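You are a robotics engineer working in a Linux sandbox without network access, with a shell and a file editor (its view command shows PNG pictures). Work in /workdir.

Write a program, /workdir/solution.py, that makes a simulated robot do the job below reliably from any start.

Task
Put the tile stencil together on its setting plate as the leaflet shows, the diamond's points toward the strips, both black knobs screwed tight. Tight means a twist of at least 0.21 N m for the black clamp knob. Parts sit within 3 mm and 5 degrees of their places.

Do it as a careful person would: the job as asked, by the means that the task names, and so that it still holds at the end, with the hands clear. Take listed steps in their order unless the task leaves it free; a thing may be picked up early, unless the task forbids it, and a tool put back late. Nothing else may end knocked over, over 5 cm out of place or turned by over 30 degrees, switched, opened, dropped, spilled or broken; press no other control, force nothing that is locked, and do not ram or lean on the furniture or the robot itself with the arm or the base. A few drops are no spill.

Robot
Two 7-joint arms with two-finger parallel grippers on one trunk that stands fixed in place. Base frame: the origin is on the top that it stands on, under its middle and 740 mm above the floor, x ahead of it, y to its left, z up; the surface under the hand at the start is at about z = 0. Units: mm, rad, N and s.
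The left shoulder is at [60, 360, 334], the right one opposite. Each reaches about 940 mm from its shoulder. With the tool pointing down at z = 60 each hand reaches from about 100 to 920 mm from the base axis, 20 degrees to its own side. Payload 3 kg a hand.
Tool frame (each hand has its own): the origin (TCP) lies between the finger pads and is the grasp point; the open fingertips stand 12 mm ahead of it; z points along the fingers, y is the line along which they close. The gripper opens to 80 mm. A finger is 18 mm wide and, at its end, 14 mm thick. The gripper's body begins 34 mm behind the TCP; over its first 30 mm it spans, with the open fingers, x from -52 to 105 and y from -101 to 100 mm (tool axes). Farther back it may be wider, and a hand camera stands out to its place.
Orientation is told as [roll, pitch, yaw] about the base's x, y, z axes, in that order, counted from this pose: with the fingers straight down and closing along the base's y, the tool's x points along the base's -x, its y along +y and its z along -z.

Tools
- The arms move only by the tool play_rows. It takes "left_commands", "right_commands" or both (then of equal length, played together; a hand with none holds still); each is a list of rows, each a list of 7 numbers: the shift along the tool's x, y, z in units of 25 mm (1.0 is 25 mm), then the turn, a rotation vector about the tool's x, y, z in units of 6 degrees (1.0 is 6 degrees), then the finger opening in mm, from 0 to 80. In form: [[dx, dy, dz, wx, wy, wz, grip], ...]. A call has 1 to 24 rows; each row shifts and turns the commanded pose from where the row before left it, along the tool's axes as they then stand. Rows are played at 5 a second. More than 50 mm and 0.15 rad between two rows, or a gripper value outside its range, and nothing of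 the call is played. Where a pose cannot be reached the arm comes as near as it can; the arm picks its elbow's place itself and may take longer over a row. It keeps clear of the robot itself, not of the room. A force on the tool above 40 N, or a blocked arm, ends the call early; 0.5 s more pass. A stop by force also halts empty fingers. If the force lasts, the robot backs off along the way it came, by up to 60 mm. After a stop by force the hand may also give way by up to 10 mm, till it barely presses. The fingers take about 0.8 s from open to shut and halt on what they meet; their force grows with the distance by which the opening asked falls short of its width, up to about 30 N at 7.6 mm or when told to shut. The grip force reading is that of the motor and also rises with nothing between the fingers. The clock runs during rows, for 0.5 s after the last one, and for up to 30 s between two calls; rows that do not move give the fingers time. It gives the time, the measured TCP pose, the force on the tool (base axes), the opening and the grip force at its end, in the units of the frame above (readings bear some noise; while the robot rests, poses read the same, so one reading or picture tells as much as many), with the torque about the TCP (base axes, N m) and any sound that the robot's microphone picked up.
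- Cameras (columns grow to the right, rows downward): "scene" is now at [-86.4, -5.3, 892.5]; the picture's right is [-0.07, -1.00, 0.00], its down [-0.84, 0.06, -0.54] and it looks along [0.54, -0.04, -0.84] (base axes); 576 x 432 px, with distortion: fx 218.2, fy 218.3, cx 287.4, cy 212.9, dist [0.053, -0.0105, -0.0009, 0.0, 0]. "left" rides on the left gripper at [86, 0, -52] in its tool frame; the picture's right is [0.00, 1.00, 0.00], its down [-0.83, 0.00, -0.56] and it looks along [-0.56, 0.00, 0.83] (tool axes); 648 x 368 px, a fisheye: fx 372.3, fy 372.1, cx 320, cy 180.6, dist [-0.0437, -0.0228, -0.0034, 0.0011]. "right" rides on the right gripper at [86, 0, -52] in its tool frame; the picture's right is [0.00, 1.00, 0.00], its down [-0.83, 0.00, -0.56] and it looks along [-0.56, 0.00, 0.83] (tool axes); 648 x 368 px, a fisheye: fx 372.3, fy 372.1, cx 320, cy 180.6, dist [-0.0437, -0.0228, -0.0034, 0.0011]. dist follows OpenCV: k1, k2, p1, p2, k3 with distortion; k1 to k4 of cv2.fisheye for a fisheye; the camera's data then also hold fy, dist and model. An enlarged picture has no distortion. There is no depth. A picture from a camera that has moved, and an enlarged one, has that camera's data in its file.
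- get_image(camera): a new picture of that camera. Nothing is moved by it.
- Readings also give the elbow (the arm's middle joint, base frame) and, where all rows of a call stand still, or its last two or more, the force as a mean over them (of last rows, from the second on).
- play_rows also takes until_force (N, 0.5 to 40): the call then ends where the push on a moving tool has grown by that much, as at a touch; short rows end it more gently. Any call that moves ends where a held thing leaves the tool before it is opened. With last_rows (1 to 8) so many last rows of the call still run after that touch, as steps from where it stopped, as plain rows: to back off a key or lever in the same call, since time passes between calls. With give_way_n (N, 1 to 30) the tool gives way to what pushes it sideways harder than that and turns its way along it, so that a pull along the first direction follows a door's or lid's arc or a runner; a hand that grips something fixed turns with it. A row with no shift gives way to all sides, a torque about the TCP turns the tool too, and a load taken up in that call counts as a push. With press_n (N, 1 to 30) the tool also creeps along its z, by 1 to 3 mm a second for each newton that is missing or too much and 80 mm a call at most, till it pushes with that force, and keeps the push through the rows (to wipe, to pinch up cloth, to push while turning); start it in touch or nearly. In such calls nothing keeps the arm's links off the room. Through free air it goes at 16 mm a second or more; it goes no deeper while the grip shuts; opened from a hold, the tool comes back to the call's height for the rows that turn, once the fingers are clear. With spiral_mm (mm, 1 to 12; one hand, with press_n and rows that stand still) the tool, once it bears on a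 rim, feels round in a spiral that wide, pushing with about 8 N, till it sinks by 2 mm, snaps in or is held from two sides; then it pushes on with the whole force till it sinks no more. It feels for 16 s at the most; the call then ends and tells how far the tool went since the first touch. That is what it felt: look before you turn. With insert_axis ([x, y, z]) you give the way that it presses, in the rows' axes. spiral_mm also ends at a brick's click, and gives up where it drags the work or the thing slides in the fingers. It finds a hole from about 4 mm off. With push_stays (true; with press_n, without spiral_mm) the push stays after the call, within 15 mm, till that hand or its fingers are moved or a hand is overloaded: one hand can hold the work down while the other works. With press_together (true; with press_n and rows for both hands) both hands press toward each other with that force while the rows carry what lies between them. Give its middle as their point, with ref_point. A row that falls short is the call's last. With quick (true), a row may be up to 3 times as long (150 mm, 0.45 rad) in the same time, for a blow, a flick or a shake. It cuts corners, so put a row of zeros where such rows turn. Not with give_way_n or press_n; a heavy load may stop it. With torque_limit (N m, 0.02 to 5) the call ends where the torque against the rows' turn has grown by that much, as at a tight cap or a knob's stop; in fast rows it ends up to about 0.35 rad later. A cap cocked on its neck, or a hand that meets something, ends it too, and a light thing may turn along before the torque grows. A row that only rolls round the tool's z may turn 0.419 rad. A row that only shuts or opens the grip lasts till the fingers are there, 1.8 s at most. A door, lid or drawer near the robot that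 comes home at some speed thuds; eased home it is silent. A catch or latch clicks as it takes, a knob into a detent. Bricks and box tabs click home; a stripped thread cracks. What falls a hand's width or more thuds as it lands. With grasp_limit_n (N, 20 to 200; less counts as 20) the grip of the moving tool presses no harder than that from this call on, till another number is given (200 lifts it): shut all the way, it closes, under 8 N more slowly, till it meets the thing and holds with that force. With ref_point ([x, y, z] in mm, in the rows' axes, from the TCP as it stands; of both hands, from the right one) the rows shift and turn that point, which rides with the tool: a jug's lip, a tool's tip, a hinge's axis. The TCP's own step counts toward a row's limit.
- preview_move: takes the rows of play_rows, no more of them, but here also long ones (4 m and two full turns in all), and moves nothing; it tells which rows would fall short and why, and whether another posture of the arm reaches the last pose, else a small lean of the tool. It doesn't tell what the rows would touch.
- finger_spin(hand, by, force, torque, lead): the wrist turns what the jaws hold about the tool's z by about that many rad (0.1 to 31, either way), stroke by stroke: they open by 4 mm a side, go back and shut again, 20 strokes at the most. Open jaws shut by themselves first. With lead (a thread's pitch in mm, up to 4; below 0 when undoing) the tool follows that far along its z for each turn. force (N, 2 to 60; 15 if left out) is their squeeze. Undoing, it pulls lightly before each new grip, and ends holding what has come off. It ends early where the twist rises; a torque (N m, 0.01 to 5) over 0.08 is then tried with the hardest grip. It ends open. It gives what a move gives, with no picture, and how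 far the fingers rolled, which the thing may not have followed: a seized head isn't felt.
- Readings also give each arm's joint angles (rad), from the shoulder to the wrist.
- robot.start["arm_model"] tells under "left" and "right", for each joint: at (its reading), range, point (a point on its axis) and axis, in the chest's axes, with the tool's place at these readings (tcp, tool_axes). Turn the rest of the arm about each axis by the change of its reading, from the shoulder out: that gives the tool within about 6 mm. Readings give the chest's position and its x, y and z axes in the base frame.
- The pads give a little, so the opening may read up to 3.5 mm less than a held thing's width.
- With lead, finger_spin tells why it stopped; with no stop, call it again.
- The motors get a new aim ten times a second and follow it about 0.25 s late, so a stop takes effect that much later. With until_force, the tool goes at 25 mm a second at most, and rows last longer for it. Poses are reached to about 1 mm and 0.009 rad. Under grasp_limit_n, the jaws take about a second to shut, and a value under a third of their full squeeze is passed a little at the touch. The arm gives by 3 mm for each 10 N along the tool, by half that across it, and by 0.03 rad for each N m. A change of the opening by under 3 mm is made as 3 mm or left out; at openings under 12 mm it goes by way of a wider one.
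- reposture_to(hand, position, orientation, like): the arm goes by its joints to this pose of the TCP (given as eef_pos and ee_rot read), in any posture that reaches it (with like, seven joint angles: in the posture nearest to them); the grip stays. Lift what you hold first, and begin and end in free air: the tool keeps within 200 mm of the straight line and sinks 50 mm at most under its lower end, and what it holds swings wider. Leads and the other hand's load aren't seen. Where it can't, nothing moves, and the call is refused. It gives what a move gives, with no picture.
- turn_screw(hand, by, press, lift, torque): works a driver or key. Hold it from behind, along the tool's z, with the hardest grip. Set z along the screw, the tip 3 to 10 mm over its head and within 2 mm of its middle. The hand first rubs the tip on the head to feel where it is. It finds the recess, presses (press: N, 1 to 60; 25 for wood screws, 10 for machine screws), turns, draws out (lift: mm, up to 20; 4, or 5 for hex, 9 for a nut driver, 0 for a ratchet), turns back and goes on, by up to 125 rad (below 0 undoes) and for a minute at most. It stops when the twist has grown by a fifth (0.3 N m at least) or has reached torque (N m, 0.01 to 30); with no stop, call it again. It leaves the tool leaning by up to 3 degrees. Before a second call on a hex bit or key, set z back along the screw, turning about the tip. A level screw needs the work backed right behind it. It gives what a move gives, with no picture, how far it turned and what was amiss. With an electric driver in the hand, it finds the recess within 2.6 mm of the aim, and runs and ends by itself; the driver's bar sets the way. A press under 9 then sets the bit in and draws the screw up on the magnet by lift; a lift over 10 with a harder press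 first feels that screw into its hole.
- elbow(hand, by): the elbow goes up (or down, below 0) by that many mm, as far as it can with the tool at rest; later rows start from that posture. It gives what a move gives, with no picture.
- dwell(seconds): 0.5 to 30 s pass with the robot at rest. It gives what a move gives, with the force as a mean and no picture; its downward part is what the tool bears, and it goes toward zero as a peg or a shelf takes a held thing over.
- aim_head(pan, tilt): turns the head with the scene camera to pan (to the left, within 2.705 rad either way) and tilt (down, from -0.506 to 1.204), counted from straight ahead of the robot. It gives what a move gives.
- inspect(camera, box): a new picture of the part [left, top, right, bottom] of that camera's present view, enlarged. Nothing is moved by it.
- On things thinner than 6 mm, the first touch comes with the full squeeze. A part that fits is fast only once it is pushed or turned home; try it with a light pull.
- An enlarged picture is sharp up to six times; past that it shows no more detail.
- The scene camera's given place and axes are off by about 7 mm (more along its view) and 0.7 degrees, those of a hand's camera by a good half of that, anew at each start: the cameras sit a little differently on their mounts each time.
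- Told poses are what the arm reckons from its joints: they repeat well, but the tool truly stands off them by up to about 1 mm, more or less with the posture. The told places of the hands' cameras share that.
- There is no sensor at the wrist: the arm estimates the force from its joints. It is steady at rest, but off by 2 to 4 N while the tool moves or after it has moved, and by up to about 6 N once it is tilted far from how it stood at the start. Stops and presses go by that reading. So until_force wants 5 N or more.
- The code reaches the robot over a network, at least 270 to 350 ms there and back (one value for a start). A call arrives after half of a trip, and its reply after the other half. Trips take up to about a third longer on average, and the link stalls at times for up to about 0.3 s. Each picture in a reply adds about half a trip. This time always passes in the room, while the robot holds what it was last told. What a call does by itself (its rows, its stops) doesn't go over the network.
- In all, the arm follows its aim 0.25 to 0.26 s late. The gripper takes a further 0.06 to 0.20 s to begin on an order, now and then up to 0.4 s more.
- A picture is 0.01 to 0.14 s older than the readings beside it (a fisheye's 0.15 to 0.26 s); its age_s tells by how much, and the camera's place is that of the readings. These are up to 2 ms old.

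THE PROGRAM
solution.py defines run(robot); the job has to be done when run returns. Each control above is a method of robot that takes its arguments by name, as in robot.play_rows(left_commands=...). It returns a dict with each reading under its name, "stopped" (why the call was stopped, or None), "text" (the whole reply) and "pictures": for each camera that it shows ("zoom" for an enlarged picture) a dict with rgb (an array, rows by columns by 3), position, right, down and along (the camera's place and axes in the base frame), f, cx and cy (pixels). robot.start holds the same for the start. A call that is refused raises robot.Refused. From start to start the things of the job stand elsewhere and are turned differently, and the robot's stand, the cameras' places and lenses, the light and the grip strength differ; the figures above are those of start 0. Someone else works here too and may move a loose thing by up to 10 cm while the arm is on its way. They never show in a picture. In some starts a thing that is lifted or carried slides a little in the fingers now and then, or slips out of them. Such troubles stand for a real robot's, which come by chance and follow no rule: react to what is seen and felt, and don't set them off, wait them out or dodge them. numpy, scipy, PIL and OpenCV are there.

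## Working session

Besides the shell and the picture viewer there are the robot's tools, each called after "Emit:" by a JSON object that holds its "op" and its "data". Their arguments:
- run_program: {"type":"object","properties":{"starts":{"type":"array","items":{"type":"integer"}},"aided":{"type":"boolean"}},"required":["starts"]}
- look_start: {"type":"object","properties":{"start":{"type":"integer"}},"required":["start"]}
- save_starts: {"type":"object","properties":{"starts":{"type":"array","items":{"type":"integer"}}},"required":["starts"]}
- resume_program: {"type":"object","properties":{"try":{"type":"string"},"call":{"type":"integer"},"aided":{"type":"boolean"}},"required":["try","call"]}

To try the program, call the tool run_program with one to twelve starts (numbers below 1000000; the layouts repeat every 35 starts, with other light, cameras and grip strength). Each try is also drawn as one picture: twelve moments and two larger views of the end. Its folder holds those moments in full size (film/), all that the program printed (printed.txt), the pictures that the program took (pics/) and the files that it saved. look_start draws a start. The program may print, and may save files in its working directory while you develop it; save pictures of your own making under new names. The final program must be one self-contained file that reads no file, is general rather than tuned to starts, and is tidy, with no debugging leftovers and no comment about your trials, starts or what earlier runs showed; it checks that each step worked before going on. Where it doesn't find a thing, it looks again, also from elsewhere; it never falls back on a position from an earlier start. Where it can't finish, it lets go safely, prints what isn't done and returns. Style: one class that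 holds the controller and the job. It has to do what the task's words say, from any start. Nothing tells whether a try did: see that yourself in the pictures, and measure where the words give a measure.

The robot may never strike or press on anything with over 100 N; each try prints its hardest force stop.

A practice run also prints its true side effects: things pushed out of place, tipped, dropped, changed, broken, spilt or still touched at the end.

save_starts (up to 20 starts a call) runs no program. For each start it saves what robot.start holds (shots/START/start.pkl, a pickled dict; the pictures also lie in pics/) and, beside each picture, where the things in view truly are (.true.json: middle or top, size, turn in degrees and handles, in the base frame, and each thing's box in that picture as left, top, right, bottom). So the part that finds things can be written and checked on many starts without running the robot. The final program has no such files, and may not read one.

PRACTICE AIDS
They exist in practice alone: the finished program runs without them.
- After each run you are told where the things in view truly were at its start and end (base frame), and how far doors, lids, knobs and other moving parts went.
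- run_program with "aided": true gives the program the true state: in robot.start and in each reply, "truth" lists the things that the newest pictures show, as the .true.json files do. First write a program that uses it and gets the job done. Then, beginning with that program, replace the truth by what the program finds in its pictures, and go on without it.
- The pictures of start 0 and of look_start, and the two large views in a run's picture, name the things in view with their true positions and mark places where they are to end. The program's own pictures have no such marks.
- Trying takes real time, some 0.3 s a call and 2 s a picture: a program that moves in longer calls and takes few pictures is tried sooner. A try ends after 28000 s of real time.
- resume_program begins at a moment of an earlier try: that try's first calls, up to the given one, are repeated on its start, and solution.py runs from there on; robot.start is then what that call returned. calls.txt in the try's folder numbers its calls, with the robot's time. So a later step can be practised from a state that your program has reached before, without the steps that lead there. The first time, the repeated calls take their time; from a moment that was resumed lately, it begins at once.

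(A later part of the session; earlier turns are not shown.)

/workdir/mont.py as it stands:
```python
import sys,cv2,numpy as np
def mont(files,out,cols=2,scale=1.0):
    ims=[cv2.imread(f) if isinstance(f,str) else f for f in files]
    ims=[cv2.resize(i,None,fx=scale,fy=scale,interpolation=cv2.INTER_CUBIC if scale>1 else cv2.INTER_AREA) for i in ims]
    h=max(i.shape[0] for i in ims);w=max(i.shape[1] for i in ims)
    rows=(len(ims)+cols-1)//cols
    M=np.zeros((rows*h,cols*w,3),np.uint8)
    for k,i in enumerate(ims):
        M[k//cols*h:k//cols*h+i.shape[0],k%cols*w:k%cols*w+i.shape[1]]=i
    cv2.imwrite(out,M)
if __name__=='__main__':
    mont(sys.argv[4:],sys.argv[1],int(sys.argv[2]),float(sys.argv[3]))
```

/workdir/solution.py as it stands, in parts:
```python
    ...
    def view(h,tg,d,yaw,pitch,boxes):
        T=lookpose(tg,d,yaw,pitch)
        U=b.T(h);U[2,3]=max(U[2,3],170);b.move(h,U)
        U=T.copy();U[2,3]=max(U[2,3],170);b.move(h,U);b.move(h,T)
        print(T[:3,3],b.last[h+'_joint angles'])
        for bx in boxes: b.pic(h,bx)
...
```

```bash
cd /workdir; R=$(ls -d runs/* | tail -1); echo $R; cat $R/printed.txt | cut -c1-220 | grep -v "t [0-9.]* err \[ *-\?[01]\." ; python3 mont.py v/a.png 4 0.7 $(ls $R/pics/*.png | grep -v 000_)
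```

```text
runs/006_start24
right rep [ 311. -751.  486.] [-1.   -0.3   0.    2.    0.    1.44  0.  ] [-0.969, -0.298, -0.026, 1.997, -0.007, 1.443, 0.009] 3.0 None clock: 3.0
left_eef_pos: [591.3, 298.5, 273.3]
left_ee_rot: [0.0, 0.001, -0.002]
left_ft_force: [-1.
left rep [311. 752. 486.] [-1.   -0.3   0.    2.    0.    1.44  0.  ] [-0.956, -0.297, -0.035, 1.997, -0.009, 1.443, 0.01] 3.5999999999999996 None clock: 6.6
left_eef_pos: [312.5, 750.8, 485.5]
left_ee_rot: [0.0, 0.001, 1.0]
left_ft_force: [-0.9, 
[ 285.26107574 -194.36773582  104.43282809] [0.878, 0.508, 0.143, 2.159, -1.335, -0.035, 1.127]
left t 23.1 err [15.19  2.89 -0.5 ] [ 0.002  -0.064  -0.0009] F [-2.9, 1.3, 0.5] open 80.0 0.1 None
left t 24.2 err [13.99  2.59 46.23] [-0.    -0.056 -0.001] F [-1.6, 0.9, 2.1] open 80.0 0.0 None
[ 160.61007596 -216.99199488  118.073     ] [0.593, 0.454, 0.799, 2.107, -0.513, 0.716, 0.522]
left t 26.9 err [-11.94  12.98  -5.7 ] [-0.042  -0.0451 -1.5006] F [-1.6, 0.9, 2.1] open 80.0 0.2 None
left t 28.1 err [-11.84  12.88  46.23] [-0.0433 -0.0468 -1.4915] F [-1.5, 0.8, 1.6] open 80.0 0.0 None
[ 186.43764726 -227.28401472  118.073     ] [0.592, 0.456, 0.801, 2.107, -0.513, 0.716, 0.515]
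[ 135.15941801 -159.04518045  124.34      ] [0.529, 0.442, 0.873, 2.283, -0.572, 0.653, 0.326]
[302.3533205  -10.88090083 111.539     ] [0.017, 0.236, 0.906, 2.574, -0.424, 0.457, -0.209]
```

View /workdir/v/a.png

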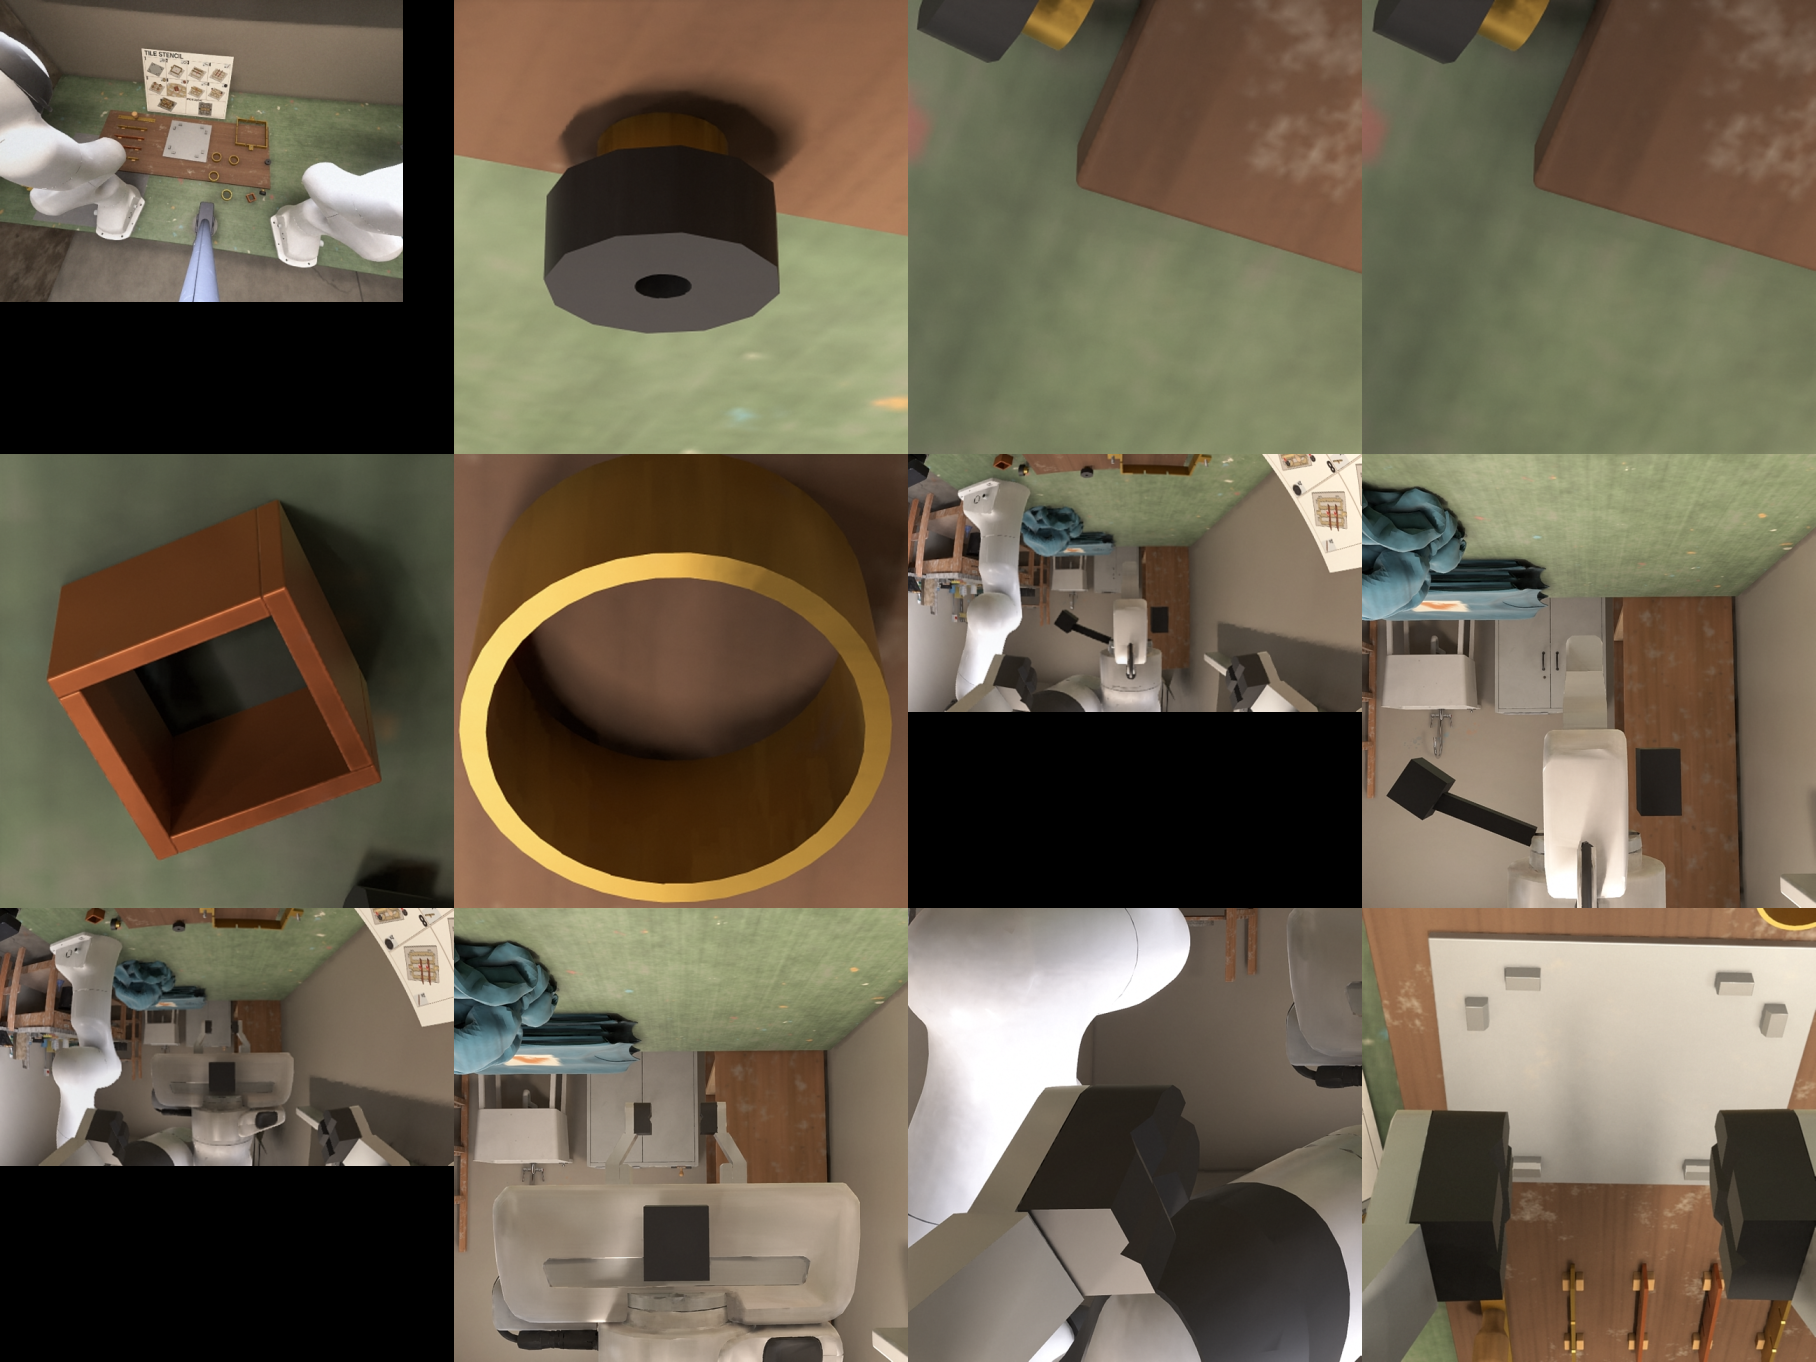

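```bash
cd /workdir; mkdir -p src; cat > src/10_geom.py <<'EOF'
"""Assembles the tile stencil on its setting plate.

Parts are found by colour and shape, and measured by fitting the edges of their
models to the pictures. Lengths are in mm, angles in rad, poses are 4 x 4 matrices.
"""
import itertools
from types import SimpleNamespace as Record

import cv2
import numpy as np
from scipy.spatial import cKDTree
from scipy.spatial.transform import Rotation

# ---------------------------------------------------------------- poses

X, Y, Z = np.eye(3)
TOOL_DOWN = np.diag([-1.0, 1.0, -1.0])
inv = np.linalg.inv
norm = np.linalg.norm


def turn(vector):
    return cv2.Rodrigues(np.asarray(vector, float))[0]


def turn_of(rotation):
    return Rotation.from_matrix(rotation[:3, :3]).as_rotvec()


def pose(place=(0, 0, 0), rotation=None):
    result = np.eye(4)
    result[:3, 3] = place
    if rotation is not None:
        result[:3, :3] = rotation
    return result


def flat(x, y, z, yaw=0.0):
    return pose((x, y, z), turn(Z * yaw))


def apply(transform, points):
    return np.asarray(points) @ transform[:3, :3].T + transform[:3, 3]


def unit(vectors):
    return vectors / np.maximum(norm(vectors, axis=-1, keepdims=True), 1e-9)


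def yaw_of(transform):
    return np.arctan2(transform[1, 0], transform[0, 0])


def tilt_of(transform):
    return np.arccos(np.clip(transform[2, 2], -1, 1))


def between(a, b):
    """The smallest rotation that takes direction a to direction b."""
    axis = np.cross(a, b)
    angle = np.arctan2(norm(axis), a @ b)
    if norm(axis) < 1e-6:
        axis = np.cross(a, X if abs(a[0]) < 0.9 else Y)
    return turn(unit(axis) * angle)


def nudged(transform, step, centre):
    """Shifts a pose by step[:3] and turns it by step[3:] about a centre, in base axes."""
    rotation = turn(step[3:])
    return pose(centre + step[:3] - rotation @ centre, rotation) @ transform


def offset(a, b, point):
    """The shift of a point of the body, and the body's turn, from pose a to pose b."""
    return np.r_[apply(b, point) - apply(a, point), turn_of(b @ inv(a))]


def blend(a, b, share):
    rotation = a[:3, :3] @ turn(turn_of(inv(a) @ b) * share)
    return pose(a[:3, 3] + share * (b[:3, 3] - a[:3, 3]), rotation)


# ---------------------------------------------------------------- shapes

def prism(outline, low, high, place=np.eye(4)):
    """The faces of an outline drawn out along z."""
    outline = np.array(outline, float)
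    if cv2.contourArea(outline.astype(np.float32), True) < 0:
        outline = outline[::-1]
    bottom, top = (np.c_[outline, np.full(len(outline), z)] for z in (low, high))
    sides = [np.array([bottom[i - 1], bottom[i], top[i], top[i - 1]]) for i in range(len(outline))]
    return [apply(place, face) for face in [bottom[::-1], top] + sides]


def block(xs, ys, zs):
    return prism([(xs[0], ys[0]), (xs[1], ys[0]), (xs[1], ys[1]), (xs[0], ys[1])], *zs)


def wall(outline, near, far, yaw=0.0):
    """An upright outline in x and z that fills y from near to far, then turned about z."""
    return prism(outline, -far, -near, flat(0, 0, 0, yaw) @ pose(rotation=turn(X * np.pi / 2)))


def lathe(profile, sides, x=0.0, phase=0.0):
    """The faces of an anticlockwise outline in radius and height, swept round z."""
    angles = phase + np.arange(sides) * 2 * np.pi / sides
    rims = [np.c_[x + r * np.cos(angles), r * np.sin(angles), np.full(sides, z)] for r, z in profile]
    faces = []
    for k, i in itertools.product(range(len(rims)), range(sides)):
        faces.append(np.array([rims[k - 1][i - 1], rims[k - 1][i], rims[k][i], rims[k][i - 1]]))
    return faces


def triangles_of(face, normal):
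    """Cuts a flat polygon into triangles by clipping its ears."""
    corners, result = list(face), []
    while len(corners) > 3:
        for i in range(len(corners)):
            ear = np.array([corners[i - 2], corners[i - 1], corners[i]])
            inward = np.cross(normal, np.roll(ear, -1, 0) - ear)
            depth = np.array(corners) @ inward.T - (inward * ear).sum(1)
            covered = (depth > -1e-6).all(1) & (np.abs(depth) < 1e-6).sum(1).__lt__(2)
            if inward[0] @ (ear[2] - ear[0]) > 1e-6 and not covered.any():
                break
        result.append(ear)
        del corners[i - 1]
    return result + [np.array(corners)]


def mesh(*pieces, spacing=2.0):
    """Triangles, edge samples and surface samples of (colour, faces) pieces."""
    triangles, colours, edges = [], [], []
    for colour, faces in pieces:
        sides = {}
        for face in faces:
            face = face[norm(face - np.roll(face, 1, 0), axis=1) > 1e-6]
            if len(face) < 3:
                continue
            normal = unit(np.cross(face, np.roll(face, -1, 0)).sum(0))
            cut = triangles_of(face, normal)
            triangles += cut
            colours += [colour] * len(cut)
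            for a, b in zip(face, np.roll(face, -1, 0)):
                sides.setdefault(tuple(sorted((tuple(a.round(3)), tuple(b.round(3))))), []).append(normal)
        for ends, normals in sides.items():
            a, b = np.array(ends)
            bend = normals[0] @ normals[-1]
            if bend < 0.9999:
                count = max(1, round(norm(b - a) / spacing))
                edges += [np.r_[a + (b - a) * (i + 0.5) / count, unit(b - a), normals[0], normals[-1], bend < 0.8]
                          for i in range(count)]
    triangles, edges = np.array(triangles), np.array(edges)
    across = np.cross(triangles[:, 1] - triangles[:, 0], triangles[:, 2] - triangles[:, 0])
    area = np.cumsum(norm(across, axis=1)) / 2
    count = int(area[-1] / (1.5 * spacing) ** 2)
    owner = np.searchsorted(area, (np.arange(count) + 0.5) * area[-1] / count)
    u, v = np.sqrt(np.arange(count) * 0.7548777 % 1), np.arange(count) * 0.5698403 % 1
    skin = np.einsum('nk,nkd->nd', np.c_[1 - u, u * (1 - v), u * v], triangles[owner])
    corners = np.unique(triangles.reshape(-1, 3).round(3), axis=0)
    centre = (corners.min(0) + corners.max(0)) / 2
    return Record(triangles=triangles, colours=np.array(colours), edge=edges[:, :3], tangent=edges[:, 3:6],
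                  flanks=edges[:, 6:12].reshape(-1, 2, 3), sharp=edges[:, 12] > 0, skin=skin,
                  skin_normal=unit(across)[owner], skin_colour=np.array(colours)[owner],
                  cloud=np.r_[skin, edges[:, :3]], corners=corners, centre=centre,
                  radius=norm(corners - centre, axis=1).max())
EOF
cat > meas.py <<'EOF'
# helper: intersect pixels with planes, to read dimensions
import pickle,numpy as np,sys,cv2
S=pickle.load(open('runs/005_start24/shots.pkl','rb'))+pickle.load(open('runs/006_start24/shots.pkl','rb'))
for i,p in enumerate(S):
    print(i,p['cam'],p['rgb'].shape,p['f'],p['cx'],p['cy'],p['position'])
    if p['tool'] is not None and i<4:
        T=np.eye(4);T[:3,:3]=np.c_[p['right'],p['down'],p['along']];T[:3,3]=p['position']
        print((np.linalg.inv(p['tool'])@T).round(4))
EOF
python3 meas.py
```

```text
0 right (648, 648, 3) 946.8 323.8 325.5 [ 225.3 -180.   121.5]
[[ 1.20000e-03 -8.28100e-01 -5.60600e-01  8.65831e+01]
 [ 1.00000e+00  7.00000e-04  1.20000e-03 -1.49100e-01]
 [-6.00000e-04 -5.60600e-01  8.28100e-01 -5.27091e+01]
 [ 0.00000e+00  0.00000e+00  0.00000e+00  1.00000e+00]]
1 right (648, 648, 3) 2194.2 323.8 321.4 [ 225.3 -180.   121.5]
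[[ 1.50000e-03 -8.28200e-01 -5.60500e-01  8.65831e+01]
 [ 1.00000e+00  1.00000e-03  1.30000e-03 -1.49100e-01]
 [-6.00000e-04 -5.60500e-01  8.28200e-01 -5.27091e+01]
 [ 0.00000e+00  0.00000e+00  0.00000e+00  1.00000e+00]]
2 right (648, 648, 3) 946.8 323.8 325.5 [ 371.3 -180.1  206.2]
[[-8.00000e-04 -8.26500e-01 -5.63000e-01  8.71579e+01]
 [ 1.00000e+00 -7.00000e-04 -4.00000e-04 -1.00000e-01]
 [-1.00000e-04 -5.63000e-01  8.26500e-01 -5.20157e+01]
 [ 0.00000e+00  0.00000e+00  0.00000e+00  1.00000e+00]]
3 right (648, 648, 3) 2194.2 323.8 321.4 [ 371.3 -180.1  206.2]
[[-7.00000e-04 -8.26500e-01 -5.63000e-01  8.71579e+01]
 [ 1.00000e+00 -6.00000e-04 -4.00000e-04 -1.00000e-01]
 [-0.00000e+00 -5.63000e-01  8.26500e-01 -5.20157e+01]
 [ 0.00000e+00  0.00000e+00  0.00000e+00  1.00000e+00]]
4 right (648, 648, 3) 946.8 323.8 325.5 [ 457.9 -401.5  115.7]
5 right (648, 648, 3) 2194.2 323.8 321.4 [ 457.9 -401.5  115.7]
6 right (648, 648, 3) 2194.2 323.8 321.4 [ 314.2 -405.4  176.2]
7 right (648, 648, 3) 2194.2 323.8 321.4 [ 314.2 -405.4  176.2]
8 right (648, 648, 3) 2194.2 323.8 321.4 [ 314.1 -405.2  177.4]
9 left (648, 648, 3) 946.8 323.8 325.5 [271.8 464.1 113.7]
10 left (648, 648, 3) 2194.2 323.8 321.4 [271.8 464.1 113.8]
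11 left (648, 648, 3) 506.8 323.8 325.0 [318.5 414.7 133. ]
12 left (648, 648, 3) 2194.2 323.8 321.4 [476.  500.1 214.8]
13 left (648, 648, 3) 946.8 323.8 325.5 [302.1  47.1 127.8]
14 left (648, 648, 3) 540.0 323.8 325.2 [381.6 127.5 317.2]
15 scene (432, 576, 3) 285.0 287.4 212.9 [-93.1   7.3 886.4]
16 left (648, 648, 3) 2194.2 323.8 321.4 [ 249.1 -101.5  109. ]
17 left (648, 648, 3) 2194.2 323.8 321.4 [ 141.9 -132.2  210.7]
18 left (648, 648, 3) 2194.2 323.8 321.4 [ 142.8 -131.8  210.8]
19 left (648, 648, 3) 2194.2 323.8 321.4 [128.1 -74.3 176.5]
20 left (648, 648, 3) 2194.2 323.8 321.4 [296.2  74.6 162.7]
21 left (368, 648, 3) 372.3 320.0 180.6 [400.7 243.4 294.4]
22 left (648, 648, 3) 922.7 323.8 325.7 [400.7 243.4 294.4]
23 left (368, 648, 3) 372.3 320.0 180.6 [400.7 243.4 294.4]
24 left (648, 648, 3) 922.7 323.8 325.7 [400.7 243.4 294.4]
25 left (648, 648, 3) 1071.2 852.7 -97.3 [400.7 243.4 294.4]
26 right (648, 648, 3) 1049.5 323.8 -35.8 [ 400.2 -216.8  312.2]
```

```bash
cd /workdir; python3 - <<'EOF'
import pickle,numpy as np
from lib0 import *
np.set_printoptions(suppress=True,linewidth=200)
def C(p):
    T=np.eye(4);T[:3,:3]=np.c_[p['right'],p['down'],p['along']];T[:3,3]=p['position'];return T
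out=[]
for i in range(25):
    s=pickle.load(open(f'shots/{i}/start.pkl','rb'))
    row=[]
    for h in ('left','right'):
        M=np.linalg.inv(pose(s[h+'_eef_pos'],s[h+'_ee_rot']))@C(s['pictures'][h])
        F=np.eye(4);F[:3,:3]=np.array(s['arm_model'][h]['tool_axes']).T;F[:3,3]=np.array(s['arm_model'][h]['tcp'])+[0,0,334]
        M2=np.linalg.inv(F)@C(s['pictures'][h])
        row+=[*M[:3,3],M[0,2]*100,*M2[:3,3],M2[0,2]*100]
    out.append(row)
out=np.array(out);print(out[:8].round(2));print(out.mean(0).round(2),'\n',out.std(0).round(2))
S=pickle.load(open('runs/005_start24/shots.pkl','rb'))+pickle.load(open('runs/006_start24/shots.pkl','rb'))
for p in S:
    if p['tool'] is not None:
        M=np.linalg.inv(p['tool'])@C(p);print(p['cam'],M[:3,3].round(2),M[0,2].round(4),end=' | ')
EOF
```

```text
[[ 86.9   -0.4  -51.7  -56.21  86.94  -0.38 -51.63 -56.28  86.5    0.2  -52.1  -56.26  86.52   0.18 -51.97 -56.29]
 [ 86.     0.7  -51.3  -56.34  85.89   0.78 -51.42 -56.32  85.9   -0.1  -52.4  -56.31  85.92  -0.17 -52.37 -56.33]
 [ 86.25  -0.67 -51.62 -56.05  86.27  -0.74 -51.69 -56.08  86.5   -0.2  -52.1  -56.09  86.39  -0.12 -52.01 -56.08]
 [ 86.8   -0.93 -51.6  -55.96  87.04  -0.54 -51.44 -56.02  86.9    0.1  -52.4  -55.97  86.74   0.18 -52.14 -56.03]
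 [ 85.7    0.4  -52.   -56.29  85.85   0.48 -51.72 -56.36  86.3    0.   -52.1  -56.33  86.31  -0.1  -52.08 -56.35]
 [ 86.5    0.57 -51.7  -56.19  86.5    0.76 -51.59 -56.2   85.9    0.3  -52.27 -56.13  85.93   0.49 -52.31 -56.19]
 [ 86.6    0.6  -51.83 -56.3   86.66   0.66 -51.8  -56.23  86.1    0.33 -52.2  -56.17  86.23   0.33 -52.06 -56.21]
 [ 86.3    0.87 -51.8  -56.41  86.36   1.   -51.66 -56.35  85.9    0.33 -52.1  -56.44  85.85   0.49 -52.18 -56.37]]
[ 86.38  -0.06 -51.65 -56.21  86.43  -0.01 -51.58 -56.21  86.34   0.04 -52.22 -56.2   86.37   0.05 -52.15 -56.22] 
 [0.49 0.63 0.18 0.1  0.53 0.64 0.13 0.09 0.3  0.24 0.15 0.1  0.28 0.26 0.12 0.08]
right [ 86.58  -0.15 -52.71] -0.5606 | right [ 86.58  -0.15 -52.71] -0.5605 | right [ 87.16  -0.1  -52.02] -0.563 | right [ 87.16  -0.1  -52.02] -0.563 | right [ 86.08   0.38 -52.46] -0.5623 | right [ 86.08   0.38 -52.46] -0.5623 | right [ 86.63   0.03 -52.43] -0.5612 | right [ 86.63   0.03 -52.43] -0.5612 | right [ 86.51   0.38 -52.48] -0.5622 | left [ 86.74  -0.86 -51.22] -0.5626 | left [ 86.7   -0.86 -51.31] -0.5627 | left [ 86.6  -0.8 -51.6] -0.563 | left [ 86.61  -1.19 -51.88] -0.5626 | left [ 86.68  -1.01 -51.31] -0.5622 | left [ 86.25  -1.03 -51.65] -0.5627 | left [ 85.67  -0.48 -51.36] -0.5628 | left [ 85.73  -0.6  -51.28] -0.5631 | left [ 85.66  -0.42 -51.55] -0.5615 | left [ 85.29  -0.18 -51.3 ] -0.563 | left [ 85.2   -0.32 -51.9 ] -0.5632 | left [ 86.13  -0.05 -50.93] -0.562 | left [ 86.13  -0.05 -50.93] -0.5619 | left [ 86.19  -0.15 -51.01] -0.5619 | left [ 86.19  -0.15 -51.01] -0.5619 | left [ 86.19  -0.15 -51.01] -0.5619 | right [ 86.44   0.68 -52.13] -0.5615 | 
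```

```bash
cd /workdir; cat > src/20_models.py <<'EOF'


# ---------------------------------------------------------------- the kit

HEIGHT = 22.0        # of the frame, the strips, the rings and the diamond
PLATE_TOP = 6.0
STRIP_AT = 24.2      # from the stencil's middle to a strip
CELL_AT = 48.35      # from the stencil's middle to a corner cell
STUD_AT = 88.0
STUD_TOP = 38.0
BAR = 4.0            # thickness of the handle's bar
KNOB_TOP = 19.0
BOARD_TOP = 12.0


def notches(level, floor):
    """The outline of two chamfered notches in an edge at z = level, from -x to +x."""
    lead = level + 1.5 * np.sign(floor - level)
    shape = [(-3.3, level), (-1.8, lead), (-1.8, floor), (1.8, floor), (1.8, lead), (3.3, level)]
    return [(x + side * STRIP_AT, z) for side in (-1, 1) for x, z in shape]


def strip_faces(tab, lower, upper):
    end = [(69.0, 0), (70.5, 1.5), (70.5, tab), (75, tab), (75, HEIGHT)]
    return wall(lower + end + upper[::-1] + [(-x, z) for x, z in end[::-1]], -1.5, 1.5)


def frame_pieces():
    pieces = []
    for side in (0, np.pi):
        for yaw, half, floor in ((side, 75, 14.0), (side + np.pi / 2, 71, 8.0)):
            outline = [(half, HEIGHT), (half, 0), (-half, 0), (-half, HEIGHT)] + notches(HEIGHT, floor)
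            pieces.append(('brass', wall(outline, 71, 75, yaw)))
        sign = np.cos(side)
        pieces.append(('brass', block((75 * sign, 98 * sign), (-10, 10), (16, HEIGHT))))
        stud = [(0, HEIGHT), (3, HEIGHT), (3, STUD_TOP - 1.5), (2, STUD_TOP), (0, STUD_TOP)]
        pieces.append(('steel', lathe(stud, 16, STUD_AT * sign)))
    return pieces


def plate_pieces():
    pieces = [('steel', block((-105, 105), (-105, 105), (0, PLATE_TOP)))]
    lug = [(75.5, PLATE_TOP), (86, PLATE_TOP), (86, 14), (78.5, 14), (75.5, 11)]
    for quarter, at in itertools.product(range(4), (-55, 55)):
        pieces.append(('steel', wall(lug, at - 9, at + 9, quarter * np.pi / 2)))
    return pieces


def handle_pieces():
    pieces = [('brass', block((-98, 98), (-10, 10), (0, BAR)))]
    grip = [(0, BAR), (9, BAR), (9, 18), (14, 28), (14, 46), (11, 50), (0, 50)]
    pieces.append(('wood', lathe(grip, 20)))
    for side in (-1, 1):
        pieces.append(('hole', lathe([(0, BAR - 0.1), (4, BAR - 0.1), (4, BAR + 0.01), (0, BAR + 0.01)], 16, side * STUD_AT)))
    return pieces


def tube(outer, inner, low, high, sides, phase=0.0):
    return lathe([(inner, low), (outer, low), (outer, high), (inner, high)], sides, phase=phase)


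MODELS = {
    'plate': mesh(*plate_pieces()),
    'frame': mesh(*frame_pieces()),
    'brass strip': mesh(('brass', strip_faces(8.0, [], notches(HEIGHT, 11.0))), spacing=1.5),
    'copper strip': mesh(('copper', strip_faces(14.0, notches(0, 11.0), [])), spacing=1.5),
    'ring': mesh(('brass', tube(22, 19.5, 0, HEIGHT, 32)), spacing=1.5),
    'diamond': mesh(('copper', tube(15.5 * 2 ** 0.5, 13 * 2 ** 0.5, 0, HEIGHT, 4, np.pi / 4)), spacing=1.5),
    'handle': mesh(*handle_pieces(), spacing=1.5),
    'knob': mesh(('black', tube(14, 3.3, 7, KNOB_TOP, 12)), ('brass', tube(8, 3.3, 0, 7, 16)), spacing=1.0),
}
EOF
cat > src/30_vision.py <<'EOF'


# ---------------------------------------------------------------- pictures

def make_view(picture, camera, blockers=()):
    """A picture with the pose of its camera and the triangles that block its sight."""
    rgb = picture['rgb'].astype(np.float32)
    return Record(rgb=cv2.GaussianBlur(rgb, (0, 0), 0.7), camera=camera, eye=camera[:3, 3],
                  focal=np.array([picture['f'], picture.get('fy', picture['f'])]),
                  middle=np.array([picture['cx'], picture['cy']]), size=np.array(rgb.shape[1::-1]),
                  lens=picture.get('model'), dist=picture.get('dist'), blockers=list(blockers))


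def project(view, points):
    local = (points - view.eye) @ view.camera[:3, :3]
    plane = local[..., :2] / np.maximum(local[..., 2:], 1.0)
    if view.lens == 'fisheye':
        radius = np.maximum(norm(plane, axis=-1, keepdims=True), 1e-9)
        angle = np.arctan(radius)
        plane = plane * angle * np.polyval([*view.dist[::-1], 1], np.minimum(angle, 1.2) ** 2) / radius
    elif view.lens:
        squared = np.minimum((plane ** 2).sum(-1, keepdims=True), 4.0)
        plane = plane * np.polyval([view.dist[1], view.dist[0], 1], squared)
    return plane * view.focal + view.middle


def in_picture(view, pixels, margin=3):
    return ((pixels > margin) & (pixels < view.size - 1 - margin)).all(-1)


def sample(image, pixels):
    """Image values at a two-dimensional array of pixel places."""
    return cv2.remap(image, pixels.astype(np.float32), None, cv2.INTER_LINEAR, borderMode=cv2.BORDER_REPLICATE)


def hidden(eye, points, triangles):
    """Which of the points lie behind one of the triangles, seen from the eye."""
    rays = (points - eye).astype(np.float32)
    if not len(rays):
        return np.zeros(0, bool)
    a, b, c = (triangles - eye).astype(np.float32).transpose(1, 0, 2)
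    normal = np.cross(b - a, c - a)
    front = (normal * a).sum(1) < 0
    a, b, c, normal = a[front], b[front], c[front], normal[front]
    rays *= 1 - 0.5 / norm(rays, axis=1, keepdims=True)
    hit = rays @ normal.T < (normal * a).sum(1)
    for first, second in ((a, b), (b, c), (c, a)):
        hit &= rays @ np.cross(first, second).T <= 0
    return hit.any(1)


def thinned(indices, most):
    return indices[np.linspace(0, len(indices) - 1, min(most, len(indices))).astype(int)]


def seen_edges(view, model, place, others, most=600):
    """The indices of the model's edge samples that the view shows."""
    points = apply(place, model.edge)
    facing = np.einsum('nkd,nd->nk', model.flanks, (view.eye - points) @ place[:3, :3]) > 0
    keep = np.where(model.sharp, facing.any(1), facing[:, 0] != facing[:, 1])
    chosen = thinned(np.flatnonzero(keep & in_picture(view, project(view, points))), most)
    triangles = np.concatenate([apply(place, model.triangles), *others, *view.blockers])
    return chosen[~hidden(view.eye, points[chosen], triangles)]


def edge_matches(view, model, place, others, reach):
    """For each visible edge sample, the picture's strongest edges within reach (mm) across it."""
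    chosen = seen_edges(view, model, place, others)
    if len(chosen) < 8:
        return None
    points = apply(place, model.edge[chosen])
    pixels = project(view, points)
    along = unit(project(view, points + 0.1 * model.tangent[chosen] @ place[:3, :3].T) - pixels)
    across = along[:, ::-1] * (1, -1)
    scale = view.focal[0] / norm(points - view.eye, axis=1)
    half = int(np.clip(2 * reach * np.median(scale), 8, 120))
    line = pixels[:, None] + across[:, None] * (np.arange(-half - 2, half + 3) / 2)[None, :, None]
    profile = sum(sample(view.rgb, line + along[:, None] * shift) for shift in (-1.5, 0, 1.5)) / 3
    slope = norm(profile[:, 4:] - profile[:, :-4], axis=2)
    left, peak, right = slope[:, :-2], slope[:, 1:-1], slope[:, 2:]
    contrast = peak / (25 + profile[:, 3:-3].mean(2))
    strength = np.where((peak > left) & (peak >= right), contrast ** 2 / (contrast ** 2 + 0.15 ** 2), 0)
    strength *= np.minimum(1, 3 * peak / (peak.max(1, keepdims=True) + 1e-6))
    shift = (np.arange(1 - half, half) + (left - right) / np.minimum(2 * (left + right - 2 * peak), -1e-6)) / 2
    best = np.argsort(-strength, axis=1)[:, :4]
    return Record(view=view, local=model.edge[chosen], across=across, scale=scale,
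                  target=(pixels * across).sum(1)[:, None] + np.take_along_axis(shift, best, 1),
                  strength=np.take_along_axis(strength, best, 1))


def fit(model, place, views, others=(), reach=3.0, sigma=(20, 20, 20, 0.5, 0.5, 0.5), prior=None):
    """Moves a model until its edges lie on those of the pictures.

    sigma tells how far it may stand off the prior pose. The result holds the pose, the share
    of edges that were met, the number of visible edge samples and the pose's information matrix.
    """
    prior = place if prior is None else prior
    stiffness = np.diag(1 / np.square(sigma))
    result = Record(pose=place, met=0.0, count=0, information=np.zeros((6, 6)))
    for widths in (reach * np.geomspace(0.6, 0.2, 6), reach * np.geomspace(0.25, 0.03, 7)):
        matches = [m for m in (edge_matches(v, model, place, others, 2 * widths[0]) for v in views) if m]
        if not matches:
            return result
        for width in widths:
            centre = apply(place, model.centre)
            information, pull, met = np.zeros((6, 6)), np.zeros(6), []
            for m in matches:
                points = apply(place, m.local)
                spots = (project(m.view, points + 0.1 * np.eye(4, 3, -1)[:, None]) * m.across).sum(2)
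                slope = (spots[1:] - spots[0]).T / 0.1
                jacobian = np.c_[slope, np.cross(points - centre, slope)]
                miss = m.target - spots[0][:, None]
                spread = np.hypot(width * m.scale, 0.6)
                weight = m.strength * np.exp(-0.5 * (miss / spread[:, None]) ** 2)
                weight /= (0.2 + weight.sum(1, keepdims=True)) * 9 * spread[:, None] ** 2
                information += jacobian.T @ (jacobian * weight.sum(1)[:, None])
                pull += jacobian.T @ (weight * miss).sum(1)
                met.append((m.strength * np.exp(-0.5 * (miss / np.hypot(0.2 * m.scale, 0.6)[:, None]) ** 2)).max(1))
            step = np.linalg.solve(information + stiffness, pull + stiffness @ offset(place, prior, model.centre))
            place = nudged(place, step, centre)
        met = np.concatenate(met)
        result = Record(pose=place, met=met.mean(), count=len(met), information=information)
    return result
EOF
cat > build.sh <<'EOF'
#!/bin/bash
cd /workdir; cat src/[0-9]*.py > core.py
EOF
chmod +x build.sh; ./build.sh
cat > dv.py <<'EOF'
# dev helpers
import pickle,numpy as np,cv2,glob,time,json
import core as K
from core import *
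from mont import mont
np.set_printoptions(suppress=True,linewidth=200,precision=2)
def camT(p): return pose(p['position'],Rotation.from_matrix(np.c_[p['right'],p['down'],p['along']]).as_matrix())
def draw(view,items,scale=1,others=()):
    im=cv2.resize(np.clip(view.rgb[...,::-1],0,255).astype(np.uint8),None,fx=scale,fy=scale,interpolation=cv2.INTER_CUBIC)
    for k,(m,T) in enumerate(items):
        oth=[apply(T2,m2.triangles) for j,(m2,T2) in enumerate(items) if j!=k]+list(others)
        i=seen_edges(view,m,T,oth,3000)
        for u in (project(view,apply(T,m.edge[i]))+.5)*scale-.5:
            cv2.circle(im,(int(u[0]*16),int(u[1]*16)),16,[(255,0,255),(0,255,0),(255,255,0),(0,0,255)][k%4],-1,cv2.LINE_AA,4)
    return im
def desc(T): return f'{T[:3,3].round(2)} yaw {np.degrees(yaw_of(T)):.2f} tilt {np.degrees(tilt_of(T)):.2f}'
EOF
cat > meas.py <<'EOF'
from dv import *
S=pickle.load(open('runs/005_start24/shots.pkl','rb'))+pickle.load(open('runs/006_start24/shots.pkl','rb'))
V=[make_view(p,camT(p)) for p in S]
r=np.radians
jobs=[(0,'frame',flat(459,-180,12,r(179))),(2,'frame',flat(459,-180,12,r(179))),(4,'frame',flat(459,-180,12,r(179))),
(11,'brass strip',flat(413,415,12,r(90))),(11,'handle',flat(478,415,12,r(90))),(14,'plate',flat(383,128,12,r(-2))),(16,'knob',flat(310,-258,12,r(102))),(19,'diamond',flat(137,-185,0,r(-62))),(20,'ring',flat(303,-20,12,0))]
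ims=[];P={}
rng=np.random.default_rng(0)
for i,k,T in jobs:
    t=time.time()
    best=max((fit(MODELS[k],nudged(T,np.r_[rng.normal(0,2.5,3),0,0,0],T[:3,3]),[V[i]],reach=5,sigma=(5,5,5,.02,.02,.02)) for _ in range(12)),key=lambda f:f.met)
    f=fit(MODELS[k],best.pose,[V[i]],reach=1.5,sigma=(5,5,5,.02,.02,.02))
    print(i,k,desc(f.pose),round(f.met,2),f.count,(time.time()-t)/13)
    P[i,k]=f.pose
    ims.append(draw(V[i],[(MODELS[k],f.pose)]))
pickle.dump(P,open('v/P.pkl','wb'))
mont(ims,'v/a.png',3,0.9)
EOF
python3 meas.py
```

```text
0 frame [ 458.28 -177.     11.13] yaw 178.80 tilt 0.29 0.64 544 0.011207213768592248
2 frame [ 459.99 -176.53   15.92] yaw 179.09 tilt 3.88 0.73 318 0.009458376811100887
4 frame [ 456.61 -179.63   12.08] yaw 178.75 tilt 0.24 0.7 536 0.010979652404785156
11 brass strip [407.96 412.75  13.84] yaw 90.00 tilt 0.55 0.71 386 0.008535036673912635
11 handle [473.36 412.69  13.53] yaw 90.06 tilt 0.55 0.61 581 0.01019751108609713
14 plate [382.9  124.42  16.15] yaw -1.42 tilt 0.40 0.62 600 0.008981557992788462
16 knob [ 306.27 -254.59   13.84] yaw 102.09 tilt 0.64 0.74 197 0.009054770836463341
19 diamond [ 134.77 -184.23    1.68] yaw -61.56 tilt 1.14 0.67 276 0.011369283382709209
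20 ring [301.42 -18.58  14.81] yaw -0.31 tilt 0.65 0.73 295 0.01304455903860239
```

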